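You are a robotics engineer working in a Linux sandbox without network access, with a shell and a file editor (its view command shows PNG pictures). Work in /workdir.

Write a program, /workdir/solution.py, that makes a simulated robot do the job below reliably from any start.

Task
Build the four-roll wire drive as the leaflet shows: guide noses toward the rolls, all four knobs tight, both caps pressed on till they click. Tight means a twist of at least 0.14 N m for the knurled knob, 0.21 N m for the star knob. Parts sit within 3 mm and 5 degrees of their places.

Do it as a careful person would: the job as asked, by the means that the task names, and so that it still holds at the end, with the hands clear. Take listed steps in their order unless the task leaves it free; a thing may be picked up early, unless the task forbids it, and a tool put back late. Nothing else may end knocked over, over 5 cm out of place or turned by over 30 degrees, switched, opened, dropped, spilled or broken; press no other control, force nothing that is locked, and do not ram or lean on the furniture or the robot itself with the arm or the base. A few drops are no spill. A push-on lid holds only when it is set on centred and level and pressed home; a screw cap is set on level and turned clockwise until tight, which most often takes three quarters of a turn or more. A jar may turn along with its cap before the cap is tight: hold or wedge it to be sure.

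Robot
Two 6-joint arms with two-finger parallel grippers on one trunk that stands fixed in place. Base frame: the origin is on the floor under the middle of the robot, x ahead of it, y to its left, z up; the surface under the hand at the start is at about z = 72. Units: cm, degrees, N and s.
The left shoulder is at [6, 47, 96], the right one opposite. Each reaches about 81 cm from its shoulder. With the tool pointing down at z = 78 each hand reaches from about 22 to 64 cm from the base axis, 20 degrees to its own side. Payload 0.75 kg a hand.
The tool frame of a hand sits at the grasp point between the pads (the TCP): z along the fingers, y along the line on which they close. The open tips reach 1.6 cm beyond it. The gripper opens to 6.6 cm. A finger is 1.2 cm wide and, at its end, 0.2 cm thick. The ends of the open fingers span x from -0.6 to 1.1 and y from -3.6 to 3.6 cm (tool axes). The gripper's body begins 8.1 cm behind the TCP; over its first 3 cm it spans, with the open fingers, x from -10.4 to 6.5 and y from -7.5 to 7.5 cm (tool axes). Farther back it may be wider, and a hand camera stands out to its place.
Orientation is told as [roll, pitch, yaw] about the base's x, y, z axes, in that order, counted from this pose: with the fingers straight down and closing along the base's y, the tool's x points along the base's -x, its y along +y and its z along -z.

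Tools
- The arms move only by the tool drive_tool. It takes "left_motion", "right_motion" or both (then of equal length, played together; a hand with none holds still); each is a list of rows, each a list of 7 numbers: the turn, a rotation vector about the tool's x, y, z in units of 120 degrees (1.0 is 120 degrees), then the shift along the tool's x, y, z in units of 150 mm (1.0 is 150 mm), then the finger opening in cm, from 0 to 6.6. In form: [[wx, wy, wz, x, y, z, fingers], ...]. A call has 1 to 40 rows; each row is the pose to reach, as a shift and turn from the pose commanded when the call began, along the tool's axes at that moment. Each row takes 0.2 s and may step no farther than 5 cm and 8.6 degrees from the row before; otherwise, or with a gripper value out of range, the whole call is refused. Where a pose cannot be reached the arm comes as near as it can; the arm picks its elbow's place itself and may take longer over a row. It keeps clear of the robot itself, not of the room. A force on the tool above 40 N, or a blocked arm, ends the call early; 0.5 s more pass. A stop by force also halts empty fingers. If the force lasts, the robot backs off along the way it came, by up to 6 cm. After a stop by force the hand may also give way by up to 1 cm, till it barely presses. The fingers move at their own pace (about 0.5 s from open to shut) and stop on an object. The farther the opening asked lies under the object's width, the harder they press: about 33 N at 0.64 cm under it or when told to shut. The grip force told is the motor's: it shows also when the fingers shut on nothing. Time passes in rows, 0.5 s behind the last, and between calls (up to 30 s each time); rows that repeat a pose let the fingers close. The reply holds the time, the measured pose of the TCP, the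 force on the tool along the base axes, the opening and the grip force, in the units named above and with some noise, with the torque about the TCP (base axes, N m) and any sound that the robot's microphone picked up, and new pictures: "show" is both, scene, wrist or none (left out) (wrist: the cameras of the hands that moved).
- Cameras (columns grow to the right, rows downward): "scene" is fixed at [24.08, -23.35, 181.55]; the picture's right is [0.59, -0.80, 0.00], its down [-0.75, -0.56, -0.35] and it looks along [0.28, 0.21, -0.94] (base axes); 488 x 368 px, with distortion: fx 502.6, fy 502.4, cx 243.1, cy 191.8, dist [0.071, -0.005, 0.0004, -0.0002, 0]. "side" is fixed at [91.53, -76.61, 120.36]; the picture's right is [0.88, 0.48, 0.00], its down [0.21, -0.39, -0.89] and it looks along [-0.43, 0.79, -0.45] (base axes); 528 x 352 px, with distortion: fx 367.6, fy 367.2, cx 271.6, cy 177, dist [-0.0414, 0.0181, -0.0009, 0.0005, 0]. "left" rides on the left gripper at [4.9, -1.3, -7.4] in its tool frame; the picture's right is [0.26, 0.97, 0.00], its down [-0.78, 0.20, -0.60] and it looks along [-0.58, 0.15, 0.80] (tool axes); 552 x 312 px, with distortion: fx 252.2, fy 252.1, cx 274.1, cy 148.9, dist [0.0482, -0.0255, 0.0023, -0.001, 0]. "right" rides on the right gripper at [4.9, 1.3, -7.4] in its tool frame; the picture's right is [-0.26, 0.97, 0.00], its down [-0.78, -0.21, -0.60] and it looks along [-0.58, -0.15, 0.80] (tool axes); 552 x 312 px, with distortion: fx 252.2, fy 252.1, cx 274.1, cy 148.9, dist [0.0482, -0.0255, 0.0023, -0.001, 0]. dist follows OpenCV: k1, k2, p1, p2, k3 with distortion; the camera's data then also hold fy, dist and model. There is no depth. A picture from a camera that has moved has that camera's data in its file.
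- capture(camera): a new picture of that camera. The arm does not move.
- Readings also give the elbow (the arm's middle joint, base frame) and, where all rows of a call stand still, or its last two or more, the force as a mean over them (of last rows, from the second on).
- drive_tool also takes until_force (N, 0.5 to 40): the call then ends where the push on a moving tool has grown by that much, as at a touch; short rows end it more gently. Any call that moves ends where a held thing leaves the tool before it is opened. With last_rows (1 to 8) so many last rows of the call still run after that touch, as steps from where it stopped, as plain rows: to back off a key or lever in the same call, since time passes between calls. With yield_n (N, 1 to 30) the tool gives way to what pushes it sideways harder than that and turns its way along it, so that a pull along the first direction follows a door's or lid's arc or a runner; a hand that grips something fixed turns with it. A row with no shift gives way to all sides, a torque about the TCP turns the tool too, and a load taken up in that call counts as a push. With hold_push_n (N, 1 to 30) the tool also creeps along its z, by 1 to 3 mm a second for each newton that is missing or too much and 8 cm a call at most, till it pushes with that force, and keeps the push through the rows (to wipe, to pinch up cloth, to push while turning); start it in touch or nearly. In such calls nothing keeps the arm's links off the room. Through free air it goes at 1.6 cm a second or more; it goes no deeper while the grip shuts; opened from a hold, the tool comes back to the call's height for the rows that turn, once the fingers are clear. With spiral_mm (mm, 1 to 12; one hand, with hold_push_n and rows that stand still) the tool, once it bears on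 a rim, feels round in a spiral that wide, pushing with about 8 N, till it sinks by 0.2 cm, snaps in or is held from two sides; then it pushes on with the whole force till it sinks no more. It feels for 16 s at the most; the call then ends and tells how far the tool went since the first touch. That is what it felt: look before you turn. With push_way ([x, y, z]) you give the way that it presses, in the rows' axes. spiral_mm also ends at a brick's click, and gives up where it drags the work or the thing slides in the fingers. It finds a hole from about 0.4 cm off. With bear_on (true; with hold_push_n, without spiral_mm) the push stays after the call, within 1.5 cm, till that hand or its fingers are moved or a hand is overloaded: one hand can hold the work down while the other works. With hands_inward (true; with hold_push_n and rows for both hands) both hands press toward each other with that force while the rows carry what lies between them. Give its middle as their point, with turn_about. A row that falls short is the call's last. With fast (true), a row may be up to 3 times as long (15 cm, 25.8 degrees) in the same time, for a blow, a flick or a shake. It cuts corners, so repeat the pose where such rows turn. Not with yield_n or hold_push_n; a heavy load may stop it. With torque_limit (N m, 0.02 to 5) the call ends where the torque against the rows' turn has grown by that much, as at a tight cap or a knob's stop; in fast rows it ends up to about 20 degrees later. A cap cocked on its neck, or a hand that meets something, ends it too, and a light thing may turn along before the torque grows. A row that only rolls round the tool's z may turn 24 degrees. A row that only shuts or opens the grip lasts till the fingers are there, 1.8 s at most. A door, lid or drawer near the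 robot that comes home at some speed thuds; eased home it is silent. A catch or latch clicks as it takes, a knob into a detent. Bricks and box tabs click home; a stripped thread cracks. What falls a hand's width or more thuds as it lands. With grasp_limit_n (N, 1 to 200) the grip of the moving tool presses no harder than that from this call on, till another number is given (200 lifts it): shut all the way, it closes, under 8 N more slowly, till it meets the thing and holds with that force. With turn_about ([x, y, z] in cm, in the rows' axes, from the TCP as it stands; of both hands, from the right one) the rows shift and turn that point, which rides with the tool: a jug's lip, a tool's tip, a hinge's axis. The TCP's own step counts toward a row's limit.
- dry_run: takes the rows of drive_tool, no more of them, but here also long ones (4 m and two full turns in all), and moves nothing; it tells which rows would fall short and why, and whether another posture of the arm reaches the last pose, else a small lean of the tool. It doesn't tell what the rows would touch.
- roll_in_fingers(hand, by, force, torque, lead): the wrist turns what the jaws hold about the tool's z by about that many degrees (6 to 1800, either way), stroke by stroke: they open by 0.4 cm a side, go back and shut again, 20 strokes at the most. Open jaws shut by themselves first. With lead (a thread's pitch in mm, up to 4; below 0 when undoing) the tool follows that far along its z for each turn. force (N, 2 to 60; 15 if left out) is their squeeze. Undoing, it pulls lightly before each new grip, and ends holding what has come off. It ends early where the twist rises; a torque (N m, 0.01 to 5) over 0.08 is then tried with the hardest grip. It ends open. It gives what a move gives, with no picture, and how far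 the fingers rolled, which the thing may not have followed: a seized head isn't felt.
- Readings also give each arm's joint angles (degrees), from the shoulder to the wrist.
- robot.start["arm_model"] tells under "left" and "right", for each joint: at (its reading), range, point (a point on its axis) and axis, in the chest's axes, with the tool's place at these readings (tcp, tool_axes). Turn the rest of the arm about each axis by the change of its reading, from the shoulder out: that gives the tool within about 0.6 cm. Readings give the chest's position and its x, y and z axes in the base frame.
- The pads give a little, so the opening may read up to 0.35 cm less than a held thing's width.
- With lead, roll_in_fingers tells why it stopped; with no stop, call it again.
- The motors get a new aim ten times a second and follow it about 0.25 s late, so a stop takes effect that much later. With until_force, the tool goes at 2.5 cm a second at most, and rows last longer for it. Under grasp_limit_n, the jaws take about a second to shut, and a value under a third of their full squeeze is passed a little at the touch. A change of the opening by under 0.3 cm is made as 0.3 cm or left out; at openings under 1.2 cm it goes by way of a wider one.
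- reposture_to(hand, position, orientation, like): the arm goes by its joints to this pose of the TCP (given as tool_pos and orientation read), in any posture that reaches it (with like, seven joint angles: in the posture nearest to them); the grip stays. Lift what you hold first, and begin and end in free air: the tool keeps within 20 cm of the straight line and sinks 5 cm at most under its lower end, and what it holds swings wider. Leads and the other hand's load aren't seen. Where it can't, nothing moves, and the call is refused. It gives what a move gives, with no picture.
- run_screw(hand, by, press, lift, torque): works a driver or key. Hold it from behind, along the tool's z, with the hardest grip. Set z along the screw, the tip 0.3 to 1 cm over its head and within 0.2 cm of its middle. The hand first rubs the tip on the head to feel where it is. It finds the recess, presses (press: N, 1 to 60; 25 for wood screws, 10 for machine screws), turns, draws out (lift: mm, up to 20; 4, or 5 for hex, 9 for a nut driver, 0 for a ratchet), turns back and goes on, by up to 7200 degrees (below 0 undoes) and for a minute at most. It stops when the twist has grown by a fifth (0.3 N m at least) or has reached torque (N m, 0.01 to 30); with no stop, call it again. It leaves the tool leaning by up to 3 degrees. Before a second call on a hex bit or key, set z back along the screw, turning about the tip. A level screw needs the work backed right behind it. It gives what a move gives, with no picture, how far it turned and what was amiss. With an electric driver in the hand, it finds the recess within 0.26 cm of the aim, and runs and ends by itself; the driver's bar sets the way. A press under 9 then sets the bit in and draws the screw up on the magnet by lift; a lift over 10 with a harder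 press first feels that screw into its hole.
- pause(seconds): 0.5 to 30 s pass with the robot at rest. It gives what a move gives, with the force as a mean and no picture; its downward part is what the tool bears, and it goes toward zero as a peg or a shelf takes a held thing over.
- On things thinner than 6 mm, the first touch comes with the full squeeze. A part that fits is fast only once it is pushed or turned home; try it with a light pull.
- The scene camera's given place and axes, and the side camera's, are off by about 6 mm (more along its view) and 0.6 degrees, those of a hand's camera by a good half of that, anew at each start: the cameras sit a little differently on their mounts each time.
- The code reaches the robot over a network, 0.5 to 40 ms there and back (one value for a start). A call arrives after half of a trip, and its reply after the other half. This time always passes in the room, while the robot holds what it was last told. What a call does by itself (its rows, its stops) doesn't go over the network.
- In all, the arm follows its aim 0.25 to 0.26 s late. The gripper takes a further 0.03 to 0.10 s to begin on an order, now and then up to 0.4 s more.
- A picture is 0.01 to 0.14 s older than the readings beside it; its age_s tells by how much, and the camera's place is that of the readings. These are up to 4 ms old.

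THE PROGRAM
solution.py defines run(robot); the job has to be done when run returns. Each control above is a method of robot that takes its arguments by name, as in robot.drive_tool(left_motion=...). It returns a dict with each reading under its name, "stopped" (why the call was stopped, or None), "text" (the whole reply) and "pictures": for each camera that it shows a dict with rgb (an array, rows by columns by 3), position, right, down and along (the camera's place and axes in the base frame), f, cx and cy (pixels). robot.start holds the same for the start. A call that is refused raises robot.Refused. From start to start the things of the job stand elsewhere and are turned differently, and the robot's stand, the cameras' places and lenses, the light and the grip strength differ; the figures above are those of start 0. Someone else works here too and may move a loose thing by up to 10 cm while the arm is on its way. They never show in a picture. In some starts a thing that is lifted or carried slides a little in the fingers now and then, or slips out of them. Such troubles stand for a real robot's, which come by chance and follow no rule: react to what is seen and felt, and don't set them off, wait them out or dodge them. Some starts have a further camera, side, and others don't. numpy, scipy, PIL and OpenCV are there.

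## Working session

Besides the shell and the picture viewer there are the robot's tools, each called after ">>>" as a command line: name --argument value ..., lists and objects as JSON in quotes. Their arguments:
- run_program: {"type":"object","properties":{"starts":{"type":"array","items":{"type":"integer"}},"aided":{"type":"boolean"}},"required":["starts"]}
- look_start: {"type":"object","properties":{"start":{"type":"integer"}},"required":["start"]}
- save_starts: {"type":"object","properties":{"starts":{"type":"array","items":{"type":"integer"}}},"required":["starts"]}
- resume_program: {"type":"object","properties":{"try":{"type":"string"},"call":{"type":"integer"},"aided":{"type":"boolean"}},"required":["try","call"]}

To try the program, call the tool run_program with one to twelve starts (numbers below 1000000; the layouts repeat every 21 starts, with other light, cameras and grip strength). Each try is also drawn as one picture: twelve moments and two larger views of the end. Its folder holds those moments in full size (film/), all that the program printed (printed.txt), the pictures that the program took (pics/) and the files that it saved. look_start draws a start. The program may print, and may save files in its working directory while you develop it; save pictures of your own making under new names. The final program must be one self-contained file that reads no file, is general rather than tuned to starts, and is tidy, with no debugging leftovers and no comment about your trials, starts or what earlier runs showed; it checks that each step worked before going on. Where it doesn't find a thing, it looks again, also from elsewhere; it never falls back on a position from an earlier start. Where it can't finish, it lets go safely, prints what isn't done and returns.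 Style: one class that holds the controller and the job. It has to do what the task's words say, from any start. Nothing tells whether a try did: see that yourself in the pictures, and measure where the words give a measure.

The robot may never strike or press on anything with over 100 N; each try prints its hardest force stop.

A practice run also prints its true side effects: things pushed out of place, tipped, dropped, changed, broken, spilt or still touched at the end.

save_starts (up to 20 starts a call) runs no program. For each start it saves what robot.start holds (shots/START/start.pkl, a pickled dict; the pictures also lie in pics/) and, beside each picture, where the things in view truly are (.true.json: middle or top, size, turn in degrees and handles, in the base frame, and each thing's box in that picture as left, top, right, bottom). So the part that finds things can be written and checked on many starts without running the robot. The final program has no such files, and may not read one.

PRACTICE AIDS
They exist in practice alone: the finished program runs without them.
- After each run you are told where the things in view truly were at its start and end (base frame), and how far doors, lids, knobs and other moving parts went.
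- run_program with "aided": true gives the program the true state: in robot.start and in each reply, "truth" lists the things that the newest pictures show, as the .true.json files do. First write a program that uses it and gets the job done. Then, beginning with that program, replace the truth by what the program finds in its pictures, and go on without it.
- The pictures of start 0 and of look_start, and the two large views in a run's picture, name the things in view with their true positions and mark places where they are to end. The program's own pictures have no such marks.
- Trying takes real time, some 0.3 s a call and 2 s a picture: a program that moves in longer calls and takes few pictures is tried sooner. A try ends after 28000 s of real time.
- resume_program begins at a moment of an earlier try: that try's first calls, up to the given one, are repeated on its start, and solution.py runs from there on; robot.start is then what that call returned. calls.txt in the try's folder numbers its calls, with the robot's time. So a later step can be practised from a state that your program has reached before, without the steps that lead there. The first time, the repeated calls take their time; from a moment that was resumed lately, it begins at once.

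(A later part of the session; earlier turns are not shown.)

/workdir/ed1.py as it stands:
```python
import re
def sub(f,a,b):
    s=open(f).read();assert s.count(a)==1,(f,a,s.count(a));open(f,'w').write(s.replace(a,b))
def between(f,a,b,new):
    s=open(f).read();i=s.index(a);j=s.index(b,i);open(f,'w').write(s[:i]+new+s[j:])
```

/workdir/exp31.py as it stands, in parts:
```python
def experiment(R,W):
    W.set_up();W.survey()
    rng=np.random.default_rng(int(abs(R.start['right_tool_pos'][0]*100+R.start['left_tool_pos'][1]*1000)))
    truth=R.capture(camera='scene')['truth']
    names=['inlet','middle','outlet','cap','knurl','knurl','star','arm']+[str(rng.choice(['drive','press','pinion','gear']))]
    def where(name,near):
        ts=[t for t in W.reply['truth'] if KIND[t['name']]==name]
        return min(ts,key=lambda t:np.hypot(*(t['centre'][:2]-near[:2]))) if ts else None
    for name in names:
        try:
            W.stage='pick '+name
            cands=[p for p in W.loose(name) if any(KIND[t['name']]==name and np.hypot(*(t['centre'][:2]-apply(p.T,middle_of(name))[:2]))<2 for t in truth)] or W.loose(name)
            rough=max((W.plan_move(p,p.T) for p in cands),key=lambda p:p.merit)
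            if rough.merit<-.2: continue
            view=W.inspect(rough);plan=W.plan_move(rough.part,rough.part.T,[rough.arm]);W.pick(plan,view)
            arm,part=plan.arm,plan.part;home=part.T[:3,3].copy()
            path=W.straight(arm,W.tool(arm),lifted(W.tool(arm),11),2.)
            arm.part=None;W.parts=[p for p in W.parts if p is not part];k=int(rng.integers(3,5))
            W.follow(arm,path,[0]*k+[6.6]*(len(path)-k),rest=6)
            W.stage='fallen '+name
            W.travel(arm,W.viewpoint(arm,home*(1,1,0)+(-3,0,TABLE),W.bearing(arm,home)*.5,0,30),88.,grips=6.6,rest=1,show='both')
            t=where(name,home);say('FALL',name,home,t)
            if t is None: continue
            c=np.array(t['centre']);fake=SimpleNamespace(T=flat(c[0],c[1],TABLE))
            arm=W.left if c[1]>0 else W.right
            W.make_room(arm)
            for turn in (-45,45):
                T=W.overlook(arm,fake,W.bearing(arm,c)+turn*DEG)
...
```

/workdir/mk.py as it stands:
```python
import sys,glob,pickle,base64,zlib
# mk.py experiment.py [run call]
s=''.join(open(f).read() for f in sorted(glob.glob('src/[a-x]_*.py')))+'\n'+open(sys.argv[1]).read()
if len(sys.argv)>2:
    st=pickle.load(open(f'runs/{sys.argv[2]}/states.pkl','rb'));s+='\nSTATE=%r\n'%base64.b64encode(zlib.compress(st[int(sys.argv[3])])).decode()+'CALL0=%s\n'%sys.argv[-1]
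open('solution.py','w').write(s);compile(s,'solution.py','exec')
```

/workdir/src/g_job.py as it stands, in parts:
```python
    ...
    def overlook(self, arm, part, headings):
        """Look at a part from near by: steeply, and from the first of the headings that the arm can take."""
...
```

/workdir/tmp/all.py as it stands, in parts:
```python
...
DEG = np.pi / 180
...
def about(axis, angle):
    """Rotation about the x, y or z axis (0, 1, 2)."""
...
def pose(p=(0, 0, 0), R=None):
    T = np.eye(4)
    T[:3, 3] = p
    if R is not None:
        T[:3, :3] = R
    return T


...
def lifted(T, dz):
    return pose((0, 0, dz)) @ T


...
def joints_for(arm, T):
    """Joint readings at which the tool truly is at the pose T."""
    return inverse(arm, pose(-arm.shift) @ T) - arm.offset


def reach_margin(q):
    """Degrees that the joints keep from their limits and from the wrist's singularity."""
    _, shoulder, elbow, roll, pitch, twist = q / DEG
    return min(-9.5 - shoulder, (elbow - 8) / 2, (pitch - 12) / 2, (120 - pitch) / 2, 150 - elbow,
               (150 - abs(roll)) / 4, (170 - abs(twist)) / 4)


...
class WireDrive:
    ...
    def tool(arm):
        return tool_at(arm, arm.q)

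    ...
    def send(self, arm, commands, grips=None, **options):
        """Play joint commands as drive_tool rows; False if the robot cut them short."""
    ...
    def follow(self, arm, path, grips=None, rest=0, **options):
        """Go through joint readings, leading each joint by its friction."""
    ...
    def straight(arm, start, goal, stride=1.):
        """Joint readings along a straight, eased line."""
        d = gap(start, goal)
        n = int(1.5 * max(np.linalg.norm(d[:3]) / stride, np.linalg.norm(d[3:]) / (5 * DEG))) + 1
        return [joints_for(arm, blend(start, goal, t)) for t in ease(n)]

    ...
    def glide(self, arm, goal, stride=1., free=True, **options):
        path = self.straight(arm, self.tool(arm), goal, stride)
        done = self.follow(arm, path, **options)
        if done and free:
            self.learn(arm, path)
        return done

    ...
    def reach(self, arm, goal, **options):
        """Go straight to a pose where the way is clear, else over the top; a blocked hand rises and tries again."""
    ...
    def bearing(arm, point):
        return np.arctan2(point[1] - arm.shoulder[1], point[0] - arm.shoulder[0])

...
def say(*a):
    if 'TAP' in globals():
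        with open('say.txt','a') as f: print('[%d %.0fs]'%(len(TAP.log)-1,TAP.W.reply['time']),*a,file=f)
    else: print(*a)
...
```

>>> run_program --starts '[1,3,5,8,13,15,17,19,20]' --aided true

```text
start 1: the program ran to its end; ended at 113 s after 31 calls; force stops 0; side effects: none; picture: runs/023_start1/film.png
truly, at the start (base frame, cm): motor pinion middle [41.4, 8.5, 72.5], turned -122.0 degrees; inlet wire guide middle [47.3, 25.6, 73.3], turned -117.0 degrees; middle wire guide middle [60.6, 30.2, 73.3], turned -117.0 degrees; outlet wire guide middle [66.7, 23.1, 73.3], turned -84.0 degrees; drive gear middle [49.9, 10.0, 72.5], turned -122.0 degrees; drive roll middle [43.2, 18.1, 72.6], turned -63.0 degrees; pressure arm middle [47.0, -19.7, 73.5], turned -68.0 degrees; pressure roll middle [35.5, -19.2, 72.6], turned -80.0 degrees; drive gear middle [62.7, 13.2, 72.5], turned -70.0 degrees; drive roll middle [54.3, 19.3, 72.6], turned -70.0 degrees; pressure arm middle [64.7, -21.9, 73.5], turned -74.0 degrees; pressure roll middle [44.2, -29.6, 72.6], turned -91.0 degrees; knurled knob middle [62.6, 21.3, 72.7], turned -111.0 degrees; star knob middle [55.2, -23.8, 73.0], turned -91.0 degrees; axle cap middle [58.3, -38.9, 72.7], turned -80.0 degrees; knurled knob middle [46.9, 32.0, 72.7], turned -106.0 degrees
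truly, at the end (base frame, cm): motor pinion middle [41.4, 8.5, 72.5], turned -122.0 degrees; inlet wire guide middle [47.0, 25.9, 73.3], turned -115.0 degrees; middle wire guide middle [60.6, 30.2, 73.3], turned -117.0 degrees; outlet wire guide middle [66.7, 23.1, 73.3], turned -84.0 degrees; drive gear middle [49.9, 10.0, 72.5], turned -122.0 degrees; drive roll middle [43.2, 18.1, 72.6], turned -63.0 degrees; pressure arm middle [47.0, -19.7, 73.5], turned -68.0 degrees; pressure roll middle [35.5, -19.2, 72.6], turned -80.0 degrees; drive gear middle [62.7, 13.2, 72.5], turned -70.0 degrees; drive roll middle [54.3, 19.3, 72.6], turned -70.0 degrees; pressure arm middle [64.7, -21.9, 73.5], turned -74.0 degrees; pressure roll middle [44.2, -29.6, 72.6], turned -91.0 degrees; knurled knob middle [62.6, 21.3, 72.7], turned -111.0 degrees; star knob middle [55.2, -23.8, 73.0], turned -91.0 degrees; axle cap middle [58.3, -38.9, 72.7], turned -80.0 degrees; knurled knob middle [46.9, 32.0, 72.7], turned -106.0 degrees
Traceback (most recent call last):
  File "solution.py", line 1829, in run
    try: experiment(R,W)
         ~~~~~~~~~~^^^^^
  File "solution.py", line 1862, in experiment
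    T=W.overlook(arm,fake,W.bearing(arm,c)+turn*DEG)
  File "solution.py", line 1299, in overlook
    for heading in headings for tilt in range(-6, 49, 6) for distance in (16, 19)]
                   ^^^^^^^^
TypeError: 'numpy.float64' object is not iterable

== mark 31 end t 112.6

start 3: the program ran to its end; ended at 120 s after 34 calls; force stops 0; side effects: none; picture: runs/023_start3/film.png
truly, at the start (base frame, cm): motor pinion middle [33.6, 13.1, 72.5], turned -66.0 degrees; inlet wire guide middle [49.9, 37.9, 73.3], turned -117.0 degrees; middle wire guide middle [42.7, 24.8, 73.3], turned -73.0 degrees; outlet wire guide middle [72.9, 36.4, 73.3], turned -86.0 degrees; drive gear middle [51.5, 19.4, 72.5], turned -76.0 degrees; drive roll middle [37.4, 23.6, 72.6], turned -124.0 degrees; pressure arm middle [49.4, -10.5, 73.5], turned -99.0 degrees; pressure roll middle [38.6, -8.6, 72.6], turned -89.0 degrees; drive gear middle [59.7, 20.1, 72.5], turned -68.0 degrees; drive roll middle [51.6, 29.0, 72.6], turned -82.0 degrees; pressure arm middle [60.6, -11.2, 73.5], turned -81.0 degrees; pressure roll middle [55.2, -19.1, 72.6], turned -105.0 degrees; knurled knob middle [65.1, 33.2, 72.7], turned -121.0 degrees; star knob middle [64.2, -18.9, 73.0], turned -79.0 degrees; axle cap middle [62.8, -24.4, 72.7], turned -103.0 degrees; knurled knob middle [46.4, 45.1, 72.7], turned -95.0 degrees
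truly, at the end (base frame, cm): motor pinion middle [33.6, 13.1, 72.5], turned -66.0 degrees; inlet wire guide middle [49.6, 38.0, 73.3], turned -118.0 degrees; middle wire guide middle [42.7, 24.8, 73.3], turned -73.0 degrees; outlet wire guide middle [72.9, 36.4, 73.3], turned -86.0 degrees; drive gear middle [51.5, 19.4, 72.5], turned -76.0 degrees; drive roll middle [37.4, 23.6, 72.6], turned -124.0 degrees; pressure arm middle [49.4, -10.5, 73.5], turned -99.0 degrees; pressure roll middle [38.6, -8.6, 72.6], turned -89.0 degrees; drive gear middle [59.7, 20.1, 72.5], turned -68.0 degrees; drive roll middle [51.6, 29.0, 72.6], turned -82.0 degrees; pressure arm middle [60.6, -11.2, 73.5], turned -81.0 degrees; pressure roll middle [55.2, -19.1, 72.6], turned -105.0 degrees; knurled knob middle [65.1, 33.2, 72.7], turned -121.0 degrees; star knob middle [64.2, -18.9, 73.0], turned -79.0 degrees; axle cap middle [62.8, -24.4, 72.7], turned -103.0 degrees; knurled knob middle [46.4, 45.1, 72.7], turned -95.0 degrees
Traceback (most recent call last):
  File "solution.py", line 1829, in run
    try: experiment(R,W)
         ~~~~~~~~~~^^^^^
  File "solution.py", line 1862, in experiment
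    T=W.overlook(arm,fake,W.bearing(arm,c)+turn*DEG)
  File "solution.py", line 1299, in overlook
    for heading in headings for tilt in range(-6, 49, 6) for distance in (16, 19)]
                   ^^^^^^^^
TypeError: 'numpy.float64' object is not iterable

== mark 34 end t 119.5

start 5: the program ran to its end; ended at 125 s after 34 calls; force stops 0; side effects: none; picture: runs/023_start5/film.png
truly, at the start (base frame, cm): motor pinion middle [39.7, 0.8, 72.5], turned -80.0 degrees; inlet wire guide middle [53.4, 18.0, 73.3], turned -125.0 degrees; middle wire guide middle [52.4, 24.9, 73.3], turned -96.0 degrees; outlet wire guide middle [64.0, 27.6, 73.3], turned -108.0 degrees; drive gear middle [49.3, 11.6, 72.5], turned -76.0 degrees; drive roll middle [41.3, 10.2, 72.6], turned -79.0 degrees; pressure arm middle [46.0, -18.9, 73.5], turned -65.0 degrees; pressure roll middle [44.8, -31.9, 72.6], turned -73.0 degrees; drive gear middle [63.8, 11.9, 72.5], turned -109.0 degrees; drive roll middle [45.2, 20.2, 72.6], turned -84.0 degrees; pressure arm middle [57.6, -21.0, 73.5], turned -79.0 degrees; pressure roll middle [53.0, -27.2, 72.6], turned -104.0 degrees; knurled knob middle [59.6, 19.1, 72.7], turned -123.0 degrees; star knob middle [66.5, -25.3, 73.0], turned -92.0 degrees; axle cap middle [51.6, -39.9, 72.7], turned -92.0 degrees; knurled knob middle [69.2, 32.1, 72.7], turned -76.0 degrees
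truly, at the end (base frame, cm): motor pinion middle [39.7, 0.8, 72.5], turned -80.0 degrees; inlet wire guide middle [53.2, 18.0, 73.3], turned -123.0 degrees; middle wire guide middle [52.4, 24.9, 73.3], turned -96.0 degrees; outlet wire guide middle [64.0, 27.6, 73.3], turned -108.0 degrees; drive gear middle [49.3, 11.6, 72.5], turned -76.0 degrees; drive roll middle [41.3, 10.2, 72.6], turned -79.0 degrees; pressure arm middle [46.0, -18.9, 73.5], turned -65.0 degrees; pressure roll middle [44.8, -31.9, 72.6], turned -73.0 degrees; drive gear middle [63.8, 11.9, 72.5], turned -109.0 degrees; drive roll middle [45.2, 20.2, 72.6], turned -84.0 degrees; pressure arm middle [57.6, -21.0, 73.5], turned -79.0 degrees; pressure roll middle [53.0, -27.2, 72.6], turned -104.0 degrees; knurled knob middle [59.6, 19.1, 72.7], turned -123.0 degrees; star knob middle [66.5, -25.3, 73.0], turned -92.0 degrees; axle cap middle [51.6, -39.9, 72.7], turned -92.0 degrees; knurled knob middle [69.2, 32.1, 72.7], turned -76.0 degrees
Traceback (most recent call last):
  File "solution.py", line 1829, in run
    try: experiment(R,W)
         ~~~~~~~~~~^^^^^
  File "solution.py", line 1862, in experiment
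    T=W.overlook(arm,fake,W.bearing(arm,c)+turn*DEG)
  File "solution.py", line 1299, in overlook
    for heading in headings for tilt in range(-6, 49, 6) for distance in (16, 19)]
                   ^^^^^^^^
TypeError: 'numpy.float64' object is not iterable

== mark 34 end t 124.8

start 8: the program ran to its end; ended at 115 s after 32 calls; force stops 0; side effects: none; picture: runs/023_start8/film.png
truly, at the start (base frame, cm): motor pinion middle [36.7, 10.7, 72.5], turned -79.0 degrees; inlet wire guide middle [60.7, 31.3, 73.3], turned -85.0 degrees; middle wire guide middle [65.4, 16.5, 73.3], turned -63.0 degrees; outlet wire guide middle [65.6, 30.4, 73.3], turned -86.0 degrees; drive gear middle [42.7, 4.9, 72.5], turned -87.0 degrees; drive roll middle [37.0, 17.8, 72.6], turned -112.0 degrees; pressure arm middle [36.9, -7.7, 73.5], turned -106.0 degrees; pressure roll middle [47.1, -26.7, 72.6], turned -106.0 degrees; drive gear middle [56.7, 10.2, 72.5], turned -106.0 degrees; drive roll middle [45.5, 17.6, 72.6], turned -63.0 degrees; pressure arm middle [60.5, -23.3, 73.5], turned -93.0 degrees; pressure roll middle [54.8, -29.9, 72.6], turned -92.0 degrees; knurled knob middle [55.3, 16.5, 72.7], turned -53.0 degrees; star knob middle [62.9, -28.9, 73.0], turned -84.0 degrees; axle cap middle [61.6, -34.6, 72.7], turned -104.0 degrees; knurled knob middle [71.4, 28.8, 72.7], turned -52.0 degrees
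truly, at the end (base frame, cm): motor pinion middle [36.7, 10.7, 72.5], turned -79.0 degrees; inlet wire guide middle [60.4, 31.4, 73.3], turned -85.0 degrees; middle wire guide middle [65.4, 16.5, 73.3], turned -63.0 degrees; outlet wire guide middle [65.6, 30.4, 73.3], turned -86.0 degrees; drive gear middle [42.7, 4.9, 72.5], turned -87.0 degrees; drive roll middle [37.0, 17.8, 72.6], turned -112.0 degrees; pressure arm middle [36.9, -7.7, 73.5], turned -106.0 degrees; pressure roll middle [47.1, -26.7, 72.6], turned -106.0 degrees; drive gear middle [56.7, 10.2, 72.5], turned -106.0 degrees; drive roll middle [45.5, 17.6, 72.6], turned -63.0 degrees; pressure arm middle [60.5, -23.3, 73.5], turned -93.0 degrees; pressure roll middle [54.8, -29.9, 72.6], turned -92.0 degrees; knurled knob middle [55.3, 16.5, 72.7], turned -53.0 degrees; star knob middle [62.9, -28.9, 73.0], turned -84.0 degrees; axle cap middle [61.6, -34.6, 72.7], turned -104.0 degrees; knurled knob middle [71.4, 28.8, 72.7], turned -52.0 degrees
Traceback (most recent call last):
  File "solution.py", line 1829, in run
    try: experiment(R,W)
         ~~~~~~~~~~^^^^^
  File "solution.py", line 1862, in experiment
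    T=W.overlook(arm,fake,W.bearing(arm,c)+turn*DEG)
  File "solution.py", line 1299, in overlook
    for heading in headings for tilt in range(-6, 49, 6) for distance in (16, 19)]
                   ^^^^^^^^
TypeError: 'numpy.float64' object is not iterable

== mark 32 end t 114.9

start 13: the program ran to its end; ended at 155 s after 42 calls; force stops 0; side effects: none; picture: runs/023_start13/film.png
truly, at the start (base frame, cm): motor pinion middle [36.5, 9.4, 72.5], turned -120.0 degrees; inlet wire guide middle [57.3, 18.7, 73.3], turned -120.0 degrees; middle wire guide middle [69.1, 26.6, 73.3], turned -83.0 degrees; outlet wire guide middle [54.5, 33.0, 73.3], turned -70.0 degrees; drive gear middle [53.1, 10.0, 72.5], turned -87.0 degrees; drive roll middle [45.5, 12.0, 72.6], turned -74.0 degrees; pressure arm middle [50.1, -26.0, 73.5], turned -81.0 degrees; pressure roll middle [39.1, -24.3, 72.6], turned -101.0 degrees; drive gear middle [62.7, 11.4, 72.5], turned -87.0 degrees; drive roll middle [45.9, 23.1, 72.6], turned -57.0 degrees; pressure arm middle [58.1, -20.1, 73.5], turned -98.0 degrees; pressure roll middle [43.2, -15.0, 72.6], turned -74.0 degrees; knurled knob middle [62.0, 20.7, 72.7], turned -96.0 degrees; star knob middle [63.0, -29.3, 73.0], turned -88.0 degrees; axle cap middle [62.9, -36.9, 72.7], turned -72.0 degrees; knurled knob middle [65.1, 37.6, 72.7], turned -109.0 degrees
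truly, at the end (base frame, cm): motor pinion middle [36.5, 9.4, 72.5], turned -120.0 degrees; inlet wire guide middle [57.4, 19.0, 73.3], turned -122.0 degrees; middle wire guide middle [69.1, 26.6, 73.3], turned -83.0 degrees; outlet wire guide middle [54.5, 33.0, 73.3], turned -70.0 degrees; drive gear middle [53.1, 10.0, 72.5], turned -87.0 degrees; drive roll middle [45.5, 12.0, 72.6], turned -74.0 degrees; pressure arm middle [50.1, -26.0, 73.5], turned -81.0 degrees; pressure roll middle [39.1, -24.3, 72.6], turned -101.0 degrees; drive gear middle [62.7, 11.4, 72.5], turned -87.0 degrees; drive roll middle [45.9, 23.1, 72.6], turned -57.0 degrees; pressure arm middle [58.1, -20.1, 73.5], turned -98.0 degrees; pressure roll middle [43.2, -15.0, 72.6], turned -74.0 degrees; knurled knob middle [62.0, 20.7, 72.7], turned -96.0 degrees; star knob middle [63.0, -29.3, 73.0], turned -88.0 degrees; axle cap middle [62.9, -36.9, 72.7], turned -72.0 degrees; knurled knob middle [65.1, 37.6, 72.7], turned -109.0 degrees
Traceback (most recent call last):
  File "solution.py", line 1829, in run
    try: experiment(R,W)
         ~~~~~~~~~~^^^^^
  File "solution.py", line 1862, in experiment
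    T=W.overlook(arm,fake,W.bearing(arm,c)+turn*DEG)
  File "solution.py", line 1299, in overlook
    for heading in headings for tilt in range(-6, 49, 6) for distance in (16, 19)]
                   ^^^^^^^^
TypeError: 'numpy.float64' object is not iterable

== mark 42 end t 155.1

start 15: the program ran to its end; ended at 166 s after 45 calls; force stops 0; side effects: none; picture: runs/023_start15/film.png
truly, at the start (base frame, cm): motor pinion middle [42.8, 14.2, 72.5], turned -55.0 degrees; inlet wire guide middle [41.6, 33.7, 73.3], turned -96.0 degrees; middle wire guide middle [49.1, 32.8, 73.3], turned -80.0 degrees; outlet wire guide middle [54.6, 42.5, 73.3], turned -95.0 degrees; drive gear middle [54.0, 19.2, 72.5], turned -79.0 degrees; drive roll middle [41.8, 26.4, 72.6], turned -68.0 degrees; pressure arm middle [48.9, -9.5, 73.5], turned -64.0 degrees; pressure roll middle [39.6, -17.5, 72.6], turned -93.0 degrees; drive gear middle [61.8, 20.1, 72.5], turned -101.0 degrees; drive roll middle [55.0, 31.1, 72.6], turned -104.0 degrees; pressure arm middle [67.8, -11.6, 73.5], turned -85.0 degrees; pressure roll middle [51.0, -19.8, 72.6], turned -92.0 degrees; knurled knob middle [62.5, 31.9, 72.7], turned -93.0 degrees; star knob middle [65.5, -18.4, 73.0], turned -76.0 degrees; axle cap middle [44.4, -22.6, 72.7], turned -70.0 degrees; knurled knob middle [49.1, 48.1, 72.7], turned -116.0 degrees
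truly, at the end (base frame, cm): motor pinion middle [42.8, 14.2, 72.5], turned -55.0 degrees; inlet wire guide middle [41.4, 33.9, 73.3], turned -96.0 degrees; middle wire guide middle [49.1, 32.8, 73.3], turned -80.0 degrees; outlet wire guide middle [54.6, 42.5, 73.3], turned -95.0 degrees; drive gear middle [54.0, 19.2, 72.5], turned -79.0 degrees; drive roll middle [41.8, 26.4, 72.6], turned -68.0 degrees; pressure arm middle [48.9, -9.5, 73.5], turned -64.0 degrees; pressure roll middle [39.6, -17.5, 72.6], turned -93.0 degrees; drive gear middle [61.8, 20.1, 72.5], turned -101.0 degrees; drive roll middle [55.0, 31.1, 72.6], turned -104.0 degrees; pressure arm middle [67.8, -11.6, 73.5], turned -85.0 degrees; pressure roll middle [51.0, -19.8, 72.6], turned -92.0 degrees; knurled knob middle [62.5, 31.9, 72.7], turned -93.0 degrees; star knob middle [65.5, -18.4, 73.0], turned -76.0 degrees; axle cap middle [44.4, -22.6, 72.7], turned -70.0 degrees; knurled knob middle [49.1, 48.1, 72.7], turned -116.0 degrees
Traceback (most recent call last):
  File "solution.py", line 1829, in run
    try: experiment(R,W)
         ~~~~~~~~~~^^^^^
  File "solution.py", line 1862, in experiment
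    T=W.overlook(arm,fake,W.bearing(arm,c)+turn*DEG)
  File "solution.py", line 1299, in overlook
    for heading in headings for tilt in range(-6, 49, 6) for distance in (16, 19)]
                   ^^^^^^^^
TypeError: 'numpy.float64' object is not iterable

== mark 45 end t 166.0

start 17: the program ran to its end; ended at 109 s after 30 calls; force stops 0; side effects: none; picture: runs/023_start17/film.png
truly, at the start (base frame, cm): motor pinion middle [44.1, 13.0, 72.5], turned -87.0 degrees; inlet wire guide middle [46.4, 18.8, 73.3], turned -88.0 degrees; middle wire guide middle [45.1, 27.4, 73.3], turned -98.0 degrees; outlet wire guide middle [61.3, 28.4, 73.3], turned -66.0 degrees; drive gear middle [43.2, 1.1, 72.5], turned -111.0 degrees; drive roll middle [41.7, 19.5, 72.6], turned -86.0 degrees; pressure arm middle [49.1, -19.8, 73.5], turned -120.0 degrees; pressure roll middle [38.9, -22.3, 72.6], turned -115.0 degrees; drive gear middle [57.0, 12.1, 72.5], turned -88.0 degrees; drive roll middle [55.3, 19.0, 72.6], turned -93.0 degrees; pressure arm middle [60.1, -18.4, 73.5], turned -87.0 degrees; pressure roll middle [56.0, -27.8, 72.6], turned -119.0 degrees; knurled knob middle [63.1, 18.8, 72.7], turned -123.0 degrees; star knob middle [64.4, -24.2, 73.0], turned -91.0 degrees; axle cap middle [47.0, -28.9, 72.7], turned -86.0 degrees; knurled knob middle [51.7, 35.1, 72.7], turned -60.0 degrees
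truly, at the end (base frame, cm): motor pinion middle [44.1, 13.0, 72.5], turned -87.0 degrees; inlet wire guide middle [45.9, 18.9, 73.3], turned -88.0 degrees; middle wire guide middle [45.1, 27.4, 73.3], turned -98.0 degrees; outlet wire guide middle [61.3, 28.4, 73.3], turned -66.0 degrees; drive gear middle [43.2, 1.1, 72.5], turned -111.0 degrees; drive roll middle [41.7, 19.5, 72.6], turned -86.0 degrees; pressure arm middle [49.1, -19.8, 73.5], turned -120.0 degrees; pressure roll middle [38.9, -22.3, 72.6], turned -115.0 degrees; drive gear middle [57.0, 12.1, 72.5], turned -88.0 degrees; drive roll middle [55.3, 19.0, 72.6], turned -93.0 degrees; pressure arm middle [60.1, -18.4, 73.5], turned -87.0 degrees; pressure roll middle [56.0, -27.8, 72.6], turned -119.0 degrees; knurled knob middle [63.1, 18.8, 72.7], turned -123.0 degrees; star knob middle [64.4, -24.2, 73.0], turned -91.0 degrees; axle cap middle [47.0, -28.9, 72.7], turned -86.0 degrees; knurled knob middle [51.7, 35.1, 72.7], turned -60.0 degrees
Traceback (most recent call last):
  File "solution.py", line 1829, in run
    try: experiment(R,W)
         ~~~~~~~~~~^^^^^
  File "solution.py", line 1862, in experiment
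    T=W.overlook(arm,fake,W.bearing(arm,c)+turn*DEG)
  File "solution.py", line 1299, in overlook
    for heading in headings for tilt in range(-6, 49, 6) for distance in (16, 19)]
                   ^^^^^^^^
TypeError: 'numpy.float64' object is not iterable

== mark 30 end t 108.5

start 19: the program ran to its end; ended at 120 s after 33 calls; force stops 0; side effects: none; picture: runs/023_start19/film.png
truly, at the start (base frame, cm): motor pinion middle [42.2, 9.0, 72.5], turned -81.0 degrees; inlet wire guide middle [44.1, 19.9, 73.3], turned -107.0 degrees; middle wire guide middle [59.1, 32.2, 73.3], turned -112.0 degrees; outlet wire guide middle [68.5, 17.8, 73.3], turned -73.0 degrees; drive gear middle [50.9, 14.1, 72.5], turned -104.0 degrees; drive roll middle [35.3, 7.9, 72.6], turned -125.0 degrees; pressure arm middle [44.6, -19.0, 73.5], turned -81.0 degrees; pressure roll middle [40.1, -26.0, 72.6], turned -64.0 degrees; drive gear middle [62.1, 12.3, 72.5], turned -85.0 degrees; drive roll middle [56.7, 21.7, 72.6], turned -88.0 degrees; pressure arm middle [59.2, -20.4, 73.5], turned -82.0 degrees; pressure roll middle [48.8, -27.6, 72.6], turned -99.0 degrees; knurled knob middle [63.9, 18.2, 72.7], turned -72.0 degrees; star knob middle [54.9, -26.6, 73.0], turned -90.0 degrees; axle cap middle [47.3, -36.7, 72.7], turned -108.0 degrees; knurled knob middle [62.3, 25.3, 72.7], turned -97.0 degrees
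truly, at the end (base frame, cm): motor pinion middle [42.2, 9.0, 72.5], turned -81.0 degrees; inlet wire guide middle [44.0, 19.9, 73.3], turned -107.0 degrees; middle wire guide middle [59.1, 32.2, 73.3], turned -112.0 degrees; outlet wire guide middle [68.5, 17.8, 73.3], turned -73.0 degrees; drive gear middle [50.9, 14.1, 72.5], turned -104.0 degrees; drive roll middle [35.3, 7.9, 72.6], turned -125.0 degrees; pressure arm middle [44.6, -19.0, 73.5], turned -81.0 degrees; pressure roll middle [40.1, -26.0, 72.6], turned -64.0 degrees; drive gear middle [62.1, 12.3, 72.5], turned -85.0 degrees; drive roll middle [56.7, 21.7, 72.6], turned -88.0 degrees; pressure arm middle [59.2, -20.4, 73.5], turned -82.0 degrees; pressure roll middle [48.8, -27.6, 72.6], turned -99.0 degrees; knurled knob middle [63.9, 18.2, 72.7], turned -72.0 degrees; star knob middle [54.9, -26.6, 73.0], turned -90.0 degrees; axle cap middle [47.3, -36.7, 72.7], turned -108.0 degrees; knurled knob middle [62.3, 25.3, 72.7], turned -97.0 degrees
Traceback (most recent call last):
  File "solution.py", line 1829, in run
    try: experiment(R,W)
         ~~~~~~~~~~^^^^^
  File "solution.py", line 1862, in experiment
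    T=W.overlook(arm,fake,W.bearing(arm,c)+turn*DEG)
  File "solution.py", line 1299, in overlook
    for heading in headings for tilt in range(-6, 49, 6) for distance in (16, 19)]
                   ^^^^^^^^
TypeError: 'numpy.float64' object is not iterable

== mark 33 end t 120.0

start 20: the program ran to its end; ended at 118 s after 33 calls; force stops 0; side effects: none; picture: runs/023_start20/film.png
truly, at the start (base frame, cm): motor pinion middle [34.1, 4.6, 72.5], turned -86.0 degrees; inlet wire guide middle [43.8, 25.4, 73.3], turned -78.0 degrees; middle wire guide middle [51.3, 28.3, 73.3], turned -53.0 degrees; outlet wire guide middle [54.5, 19.3, 73.3], turned -57.0 degrees; drive gear middle [43.8, 9.2, 72.5], turned -93.0 degrees; drive roll middle [36.1, 10.6, 72.6], turned -82.0 degrees; pressure arm middle [49.4, -18.9, 73.5], turned -94.0 degrees; pressure roll middle [36.7, -24.0, 72.6], turned -65.0 degrees; drive gear middle [55.5, 11.1, 72.5], turned -126.0 degrees; drive roll middle [47.5, 18.4, 72.6], turned -56.0 degrees; pressure arm middle [69.3, -19.8, 73.5], turned -84.0 degrees; pressure roll middle [53.3, -28.6, 72.6], turned -63.0 degrees; knurled knob middle [59.3, 21.6, 72.7], turned -71.0 degrees; star knob middle [68.7, -29.8, 73.0], turned -64.0 degrees; axle cap middle [59.0, -28.2, 72.7], turned -125.0 degrees; knurled knob middle [55.4, 32.7, 72.7], turned -103.0 degrees
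truly, at the end (base frame, cm): motor pinion middle [34.1, 4.6, 72.5], turned -86.0 degrees; inlet wire guide middle [43.8, 25.4, 73.3], turned -78.0 degrees; middle wire guide middle [51.3, 28.3, 73.3], turned -53.0 degrees; outlet wire guide middle [54.5, 19.3, 73.3], turned -57.0 degrees; drive gear middle [43.8, 9.2, 72.5], turned -93.0 degrees; drive roll middle [36.1, 10.6, 72.6], turned -82.0 degrees; pressure arm middle [49.4, -18.9, 73.5], turned -94.0 degrees; pressure roll middle [36.7, -24.0, 72.6], turned -65.0 degrees; drive gear middle [55.5, 11.1, 72.5], turned -126.0 degrees; drive roll middle [47.5, 18.4, 72.6], turned -56.0 degrees; pressure arm middle [69.3, -19.8, 73.5], turned -84.0 degrees; pressure roll middle [53.3, -28.6, 72.6], turned -63.0 degrees; knurled knob middle [59.3, 21.6, 72.7], turned -71.0 degrees; star knob middle [68.7, -29.8, 73.0], turned -64.0 degrees; axle cap middle [59.0, -28.2, 72.7], turned -125.0 degrees; knurled knob middle [55.4, 32.7, 72.7], turned -103.0 degrees
Traceback (most recent call last):
  File "solution.py", line 1829, in run
    try: experiment(R,W)
         ~~~~~~~~~~^^^^^
  File "solution.py", line 1862, in experiment
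    T=W.overlook(arm,fake,W.bearing(arm,c)+turn*DEG)
  File "solution.py", line 1299, in overlook
    for heading in headings for tilt in range(-6, 49, 6) for distance in (16, 19)]
                   ^^^^^^^^
TypeError: 'numpy.float64' object is not iterable

== mark 33 end t 118.2
```

```bash
cd /workdir && python - <<'E'
from ed1 import *
e='exp31.py'
sub(e,"""            path=W.straight(arm,W.tool(arm),lifted(W.tool(arm),11),2.)
            arm.part=None;W.parts=[p for p in W.parts if p is not part];k=int(rng.integers(3,5))
            W.follow(arm,path,[0]*k+[6.6]*(len(path)-k),rest=6)
""","""            up=lifted(W.tool(arm),rng.uniform(5,8));tip=up@pose(R=about(1,rng.uniform(-35,35)*DEG))
            W.glide(arm,tip if reach_margin(joints_for(arm,tip))>2 else up,2.)
            arm.part=None;W.parts=[p for p in W.parts if p is not part]
            W.send(arm,[arm.command]*6,[6.6]*6)
""")
sub(e,"""                T=W.overlook(arm,fake,W.bearing(arm,c)+turn*DEG)
                if reach_margin(joints_for(arm,T))<1: say('unreachable');continue
                W.reach(arm,T,grips=6.6,show='wrist');say('CLOSE',name,where(name,c))
""","""                W.overlook(arm,fake,W.bearing(arm,c)+np.array([1,.7,.4])*turn*DEG);say('CLOSE',name,where(name,c))
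""")
E
python mk.py exp31.py
```

```text
(no output)
```

>>> run_program --starts '[13]' --aided true

```text
start 13: the program ran to its end; ended at 445 s after 138 calls; force stops 0; side effects: none; picture: runs/024_start13/film.png
truly, at the start (base frame, cm): motor pinion middle [36.5, 9.4, 72.5], turned -120.0 degrees; inlet wire guide middle [57.3, 18.7, 73.3], turned -120.0 degrees; middle wire guide middle [69.1, 26.6, 73.3], turned -83.0 degrees; outlet wire guide middle [54.5, 33.0, 73.3], turned -70.0 degrees; drive gear middle [53.1, 10.0, 72.5], turned -87.0 degrees; drive roll middle [45.5, 12.0, 72.6], turned -74.0 degrees; pressure arm middle [50.1, -26.0, 73.5], turned -81.0 degrees; pressure roll middle [39.1, -24.3, 72.6], turned -101.0 degrees; drive gear middle [62.7, 11.4, 72.5], turned -87.0 degrees; drive roll middle [45.9, 23.1, 72.6], turned -57.0 degrees; pressure arm middle [58.1, -20.1, 73.5], turned -98.0 degrees; pressure roll middle [43.2, -15.0, 72.6], turned -74.0 degrees; knurled knob middle [62.0, 20.7, 72.7], turned -96.0 degrees; star knob middle [63.0, -29.3, 73.0], turned -88.0 degrees; axle cap middle [62.9, -36.9, 72.7], turned -72.0 degrees; knurled knob middle [65.1, 37.6, 72.7], turned -109.0 degrees
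truly, at the end (base frame, cm): motor pinion middle [37.3, 8.4, 72.5], turned -120.0 degrees; inlet wire guide middle [48.3, 20.1, 72.9], turned -17.0 degrees; middle wire guide middle [69.1, 26.8, 73.3], turned -80.0 degrees; outlet wire guide middle [53.1, 37.1, 73.2], turned -74.0 degrees; drive gear middle [53.1, 10.0, 72.5], turned -87.0 degrees; drive roll middle [45.5, 12.0, 72.6], turned -74.0 degrees; pressure arm middle [50.1, -26.0, 73.5], turned -81.0 degrees; pressure roll middle [39.1, -24.3, 72.6], turned -101.0 degrees; drive gear middle [62.7, 11.4, 72.5], turned -87.0 degrees; drive roll middle [45.9, 23.1, 72.6], turned -57.0 degrees; pressure arm middle [57.1, -20.5, 73.5], turned -100.0 degrees; pressure roll middle [43.2, -15.0, 72.6], turned -74.0 degrees; knurled knob middle [59.0, 22.8, 72.7], turned -149.0 degrees; star knob middle [62.8, -29.3, 73.0], turned -87.0 degrees; axle cap middle [62.7, -36.8, 72.7], turned -72.0 degrees; knurled knob middle [65.1, 37.7, 72.7], turned -109.0 degrees
== mark 138 end t 444.8
```

```bash
cd /workdir && grep -E "FALL|SETBACK|nose|STOPPED" runs/024_start13/say.txt | cut -c1-250
```

```text
[36 140s] nose 2.50
[43 155s] FALL inlet [57.35 18.91 72.01] {'name': 'inlet wire guide', 'centre': [48.3, 20.1, 72.9], 'size': [3.5, 1.2, 2.6], 'yaw': -17.0, 'tilt': 100, 'foot_top_z': [71.4, 74.4]}
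[54 187s] FALL middle [68.88 26.23 72.06] {'name': 'middle wire guide', 'centre': [69.1, 26.8, 73.3], 'size': [2.2, 1.2, 2.6], 'yaw': -80.0, 'tilt': 0, 'foot_top_z': [72.0, 74.6]}
[57 207s] nose 2.50
[64 224s] FALL outlet [54.57 31.96 71.81] {'name': 'outlet wire guide', 'centre': [53.1, 37.1, 73.2], 'size': [3.5, 1.2, 2.6], 'yaw': -74.0, 'tilt': 46, 'foot_top_z': [71.0, 75.3]}
[75 258s] FALL cap [ 62.20 -37.22  72.06] {'name': 'axle cap', 'centre': [62.7, -36.8, 72.7], 'size': [1.8, 1.8, 1.4], 'yaw': -72.0, 'tilt': 0, 'foot_top_z': [72.0, 73.4]}
[87 295s] FALL knurl [64.91 37.25 72.20] {'name': 'knurled knob', 'centre': [65.1, 37.7, 72.7], 'size': [2.6, 2.6, 1.4], 'yaw': -109.0, 'tilt': 0, 'foot_top_z': [72.0, 73.4]}
[99 327s] FALL knurl [61.69 20.41 72.15] {'name': 'knurled knob', 'centre': [59.0, 22.8, 72.7], 'size': [2.6, 2.6, 1.4], 'yaw': -149.0, 'tilt': 180, 'foot_top_z': [72.0, 73.4]}
[111 365s] FALL star [ 62.42 -29.63  72.02] {'name': 'star knob', 'centre': [62.8, -29.3, 73.0], 'size': [3.2, 3.2, 2.0], 'yaw': -87.0, 'tilt': 0, 'foot_top_z': [72.0, 74.0]}
[123 395s] FALL arm [ 54.16 -19.91  71.93] {'name': 'pressure arm', 'centre': [57.1, -20.5, 73.5], 'size': [2.2, 9.1, 3.0], 'yaw': -100.0, 'tilt': 0, 'foot_top_z': [72.0, 75.0]}
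[136 433s] FALL pinion [36.04  9.31 72.07] {'name': 'motor pinion', 'centre': [37.3, 8.4, 72.5], 'size': [3.5, 3.5, 1.0], 'yaw': -120.0, 'tilt': 0, 'foot_top_z': [72.0, 73.0]}
```

```bash
cd /workdir && sed -i "s/rng.uniform(5,8));tip=up@pose(R=about(1,rng.uniform(-35,35)\*DEG))/rng.uniform(6,9));tip=up@pose(R=about(1,rng.choice([-1,1])*rng.uniform(20,55)*DEG))/; s/W.glide(arm,tip if reach_margin(joints_for(arm,tip))>2 else up,2.)/tip2=up@inv(inv(up)@tip);W.glide(arm,up,2.);W.glide(arm,tip if reach_margin(joints_for(arm,tip))>2 else tip2 if reach_margin(joints_for(arm,tip2))>2 else up,2.)/" exp31.py && sed -i "s/names=\['inlet','middle','outlet','cap','knurl','knurl','star','arm'\]/names=['inlet','middle','outlet','cap','knurl','knurl','star','arm','drive']/; s/rng.choice(\['drive','press','pinion','gear'\])/rng.choice(['press','pinion','gear'])/" exp31.py && grep -n "tip\|names=" exp31.py && python mk.py exp31.py
```

```text
5:    names=['inlet','middle','outlet','cap','knurl','knurl','star','arm','drive']+[str(rng.choice(['press','pinion','gear']))]
17:            up=lifted(W.tool(arm),rng.uniform(6,9));tip=up@pose(R=about(1,rng.choice([-1,1])*rng.uniform(20,55)*DEG))
18:            tip2=up@inv(inv(up)@tip);W.glide(arm,up,2.);W.glide(arm,tip if reach_margin(joints_for(arm,tip))>2 else tip2 if reach_margin(joints_for(arm,tip2))>2 else up,2.)
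```

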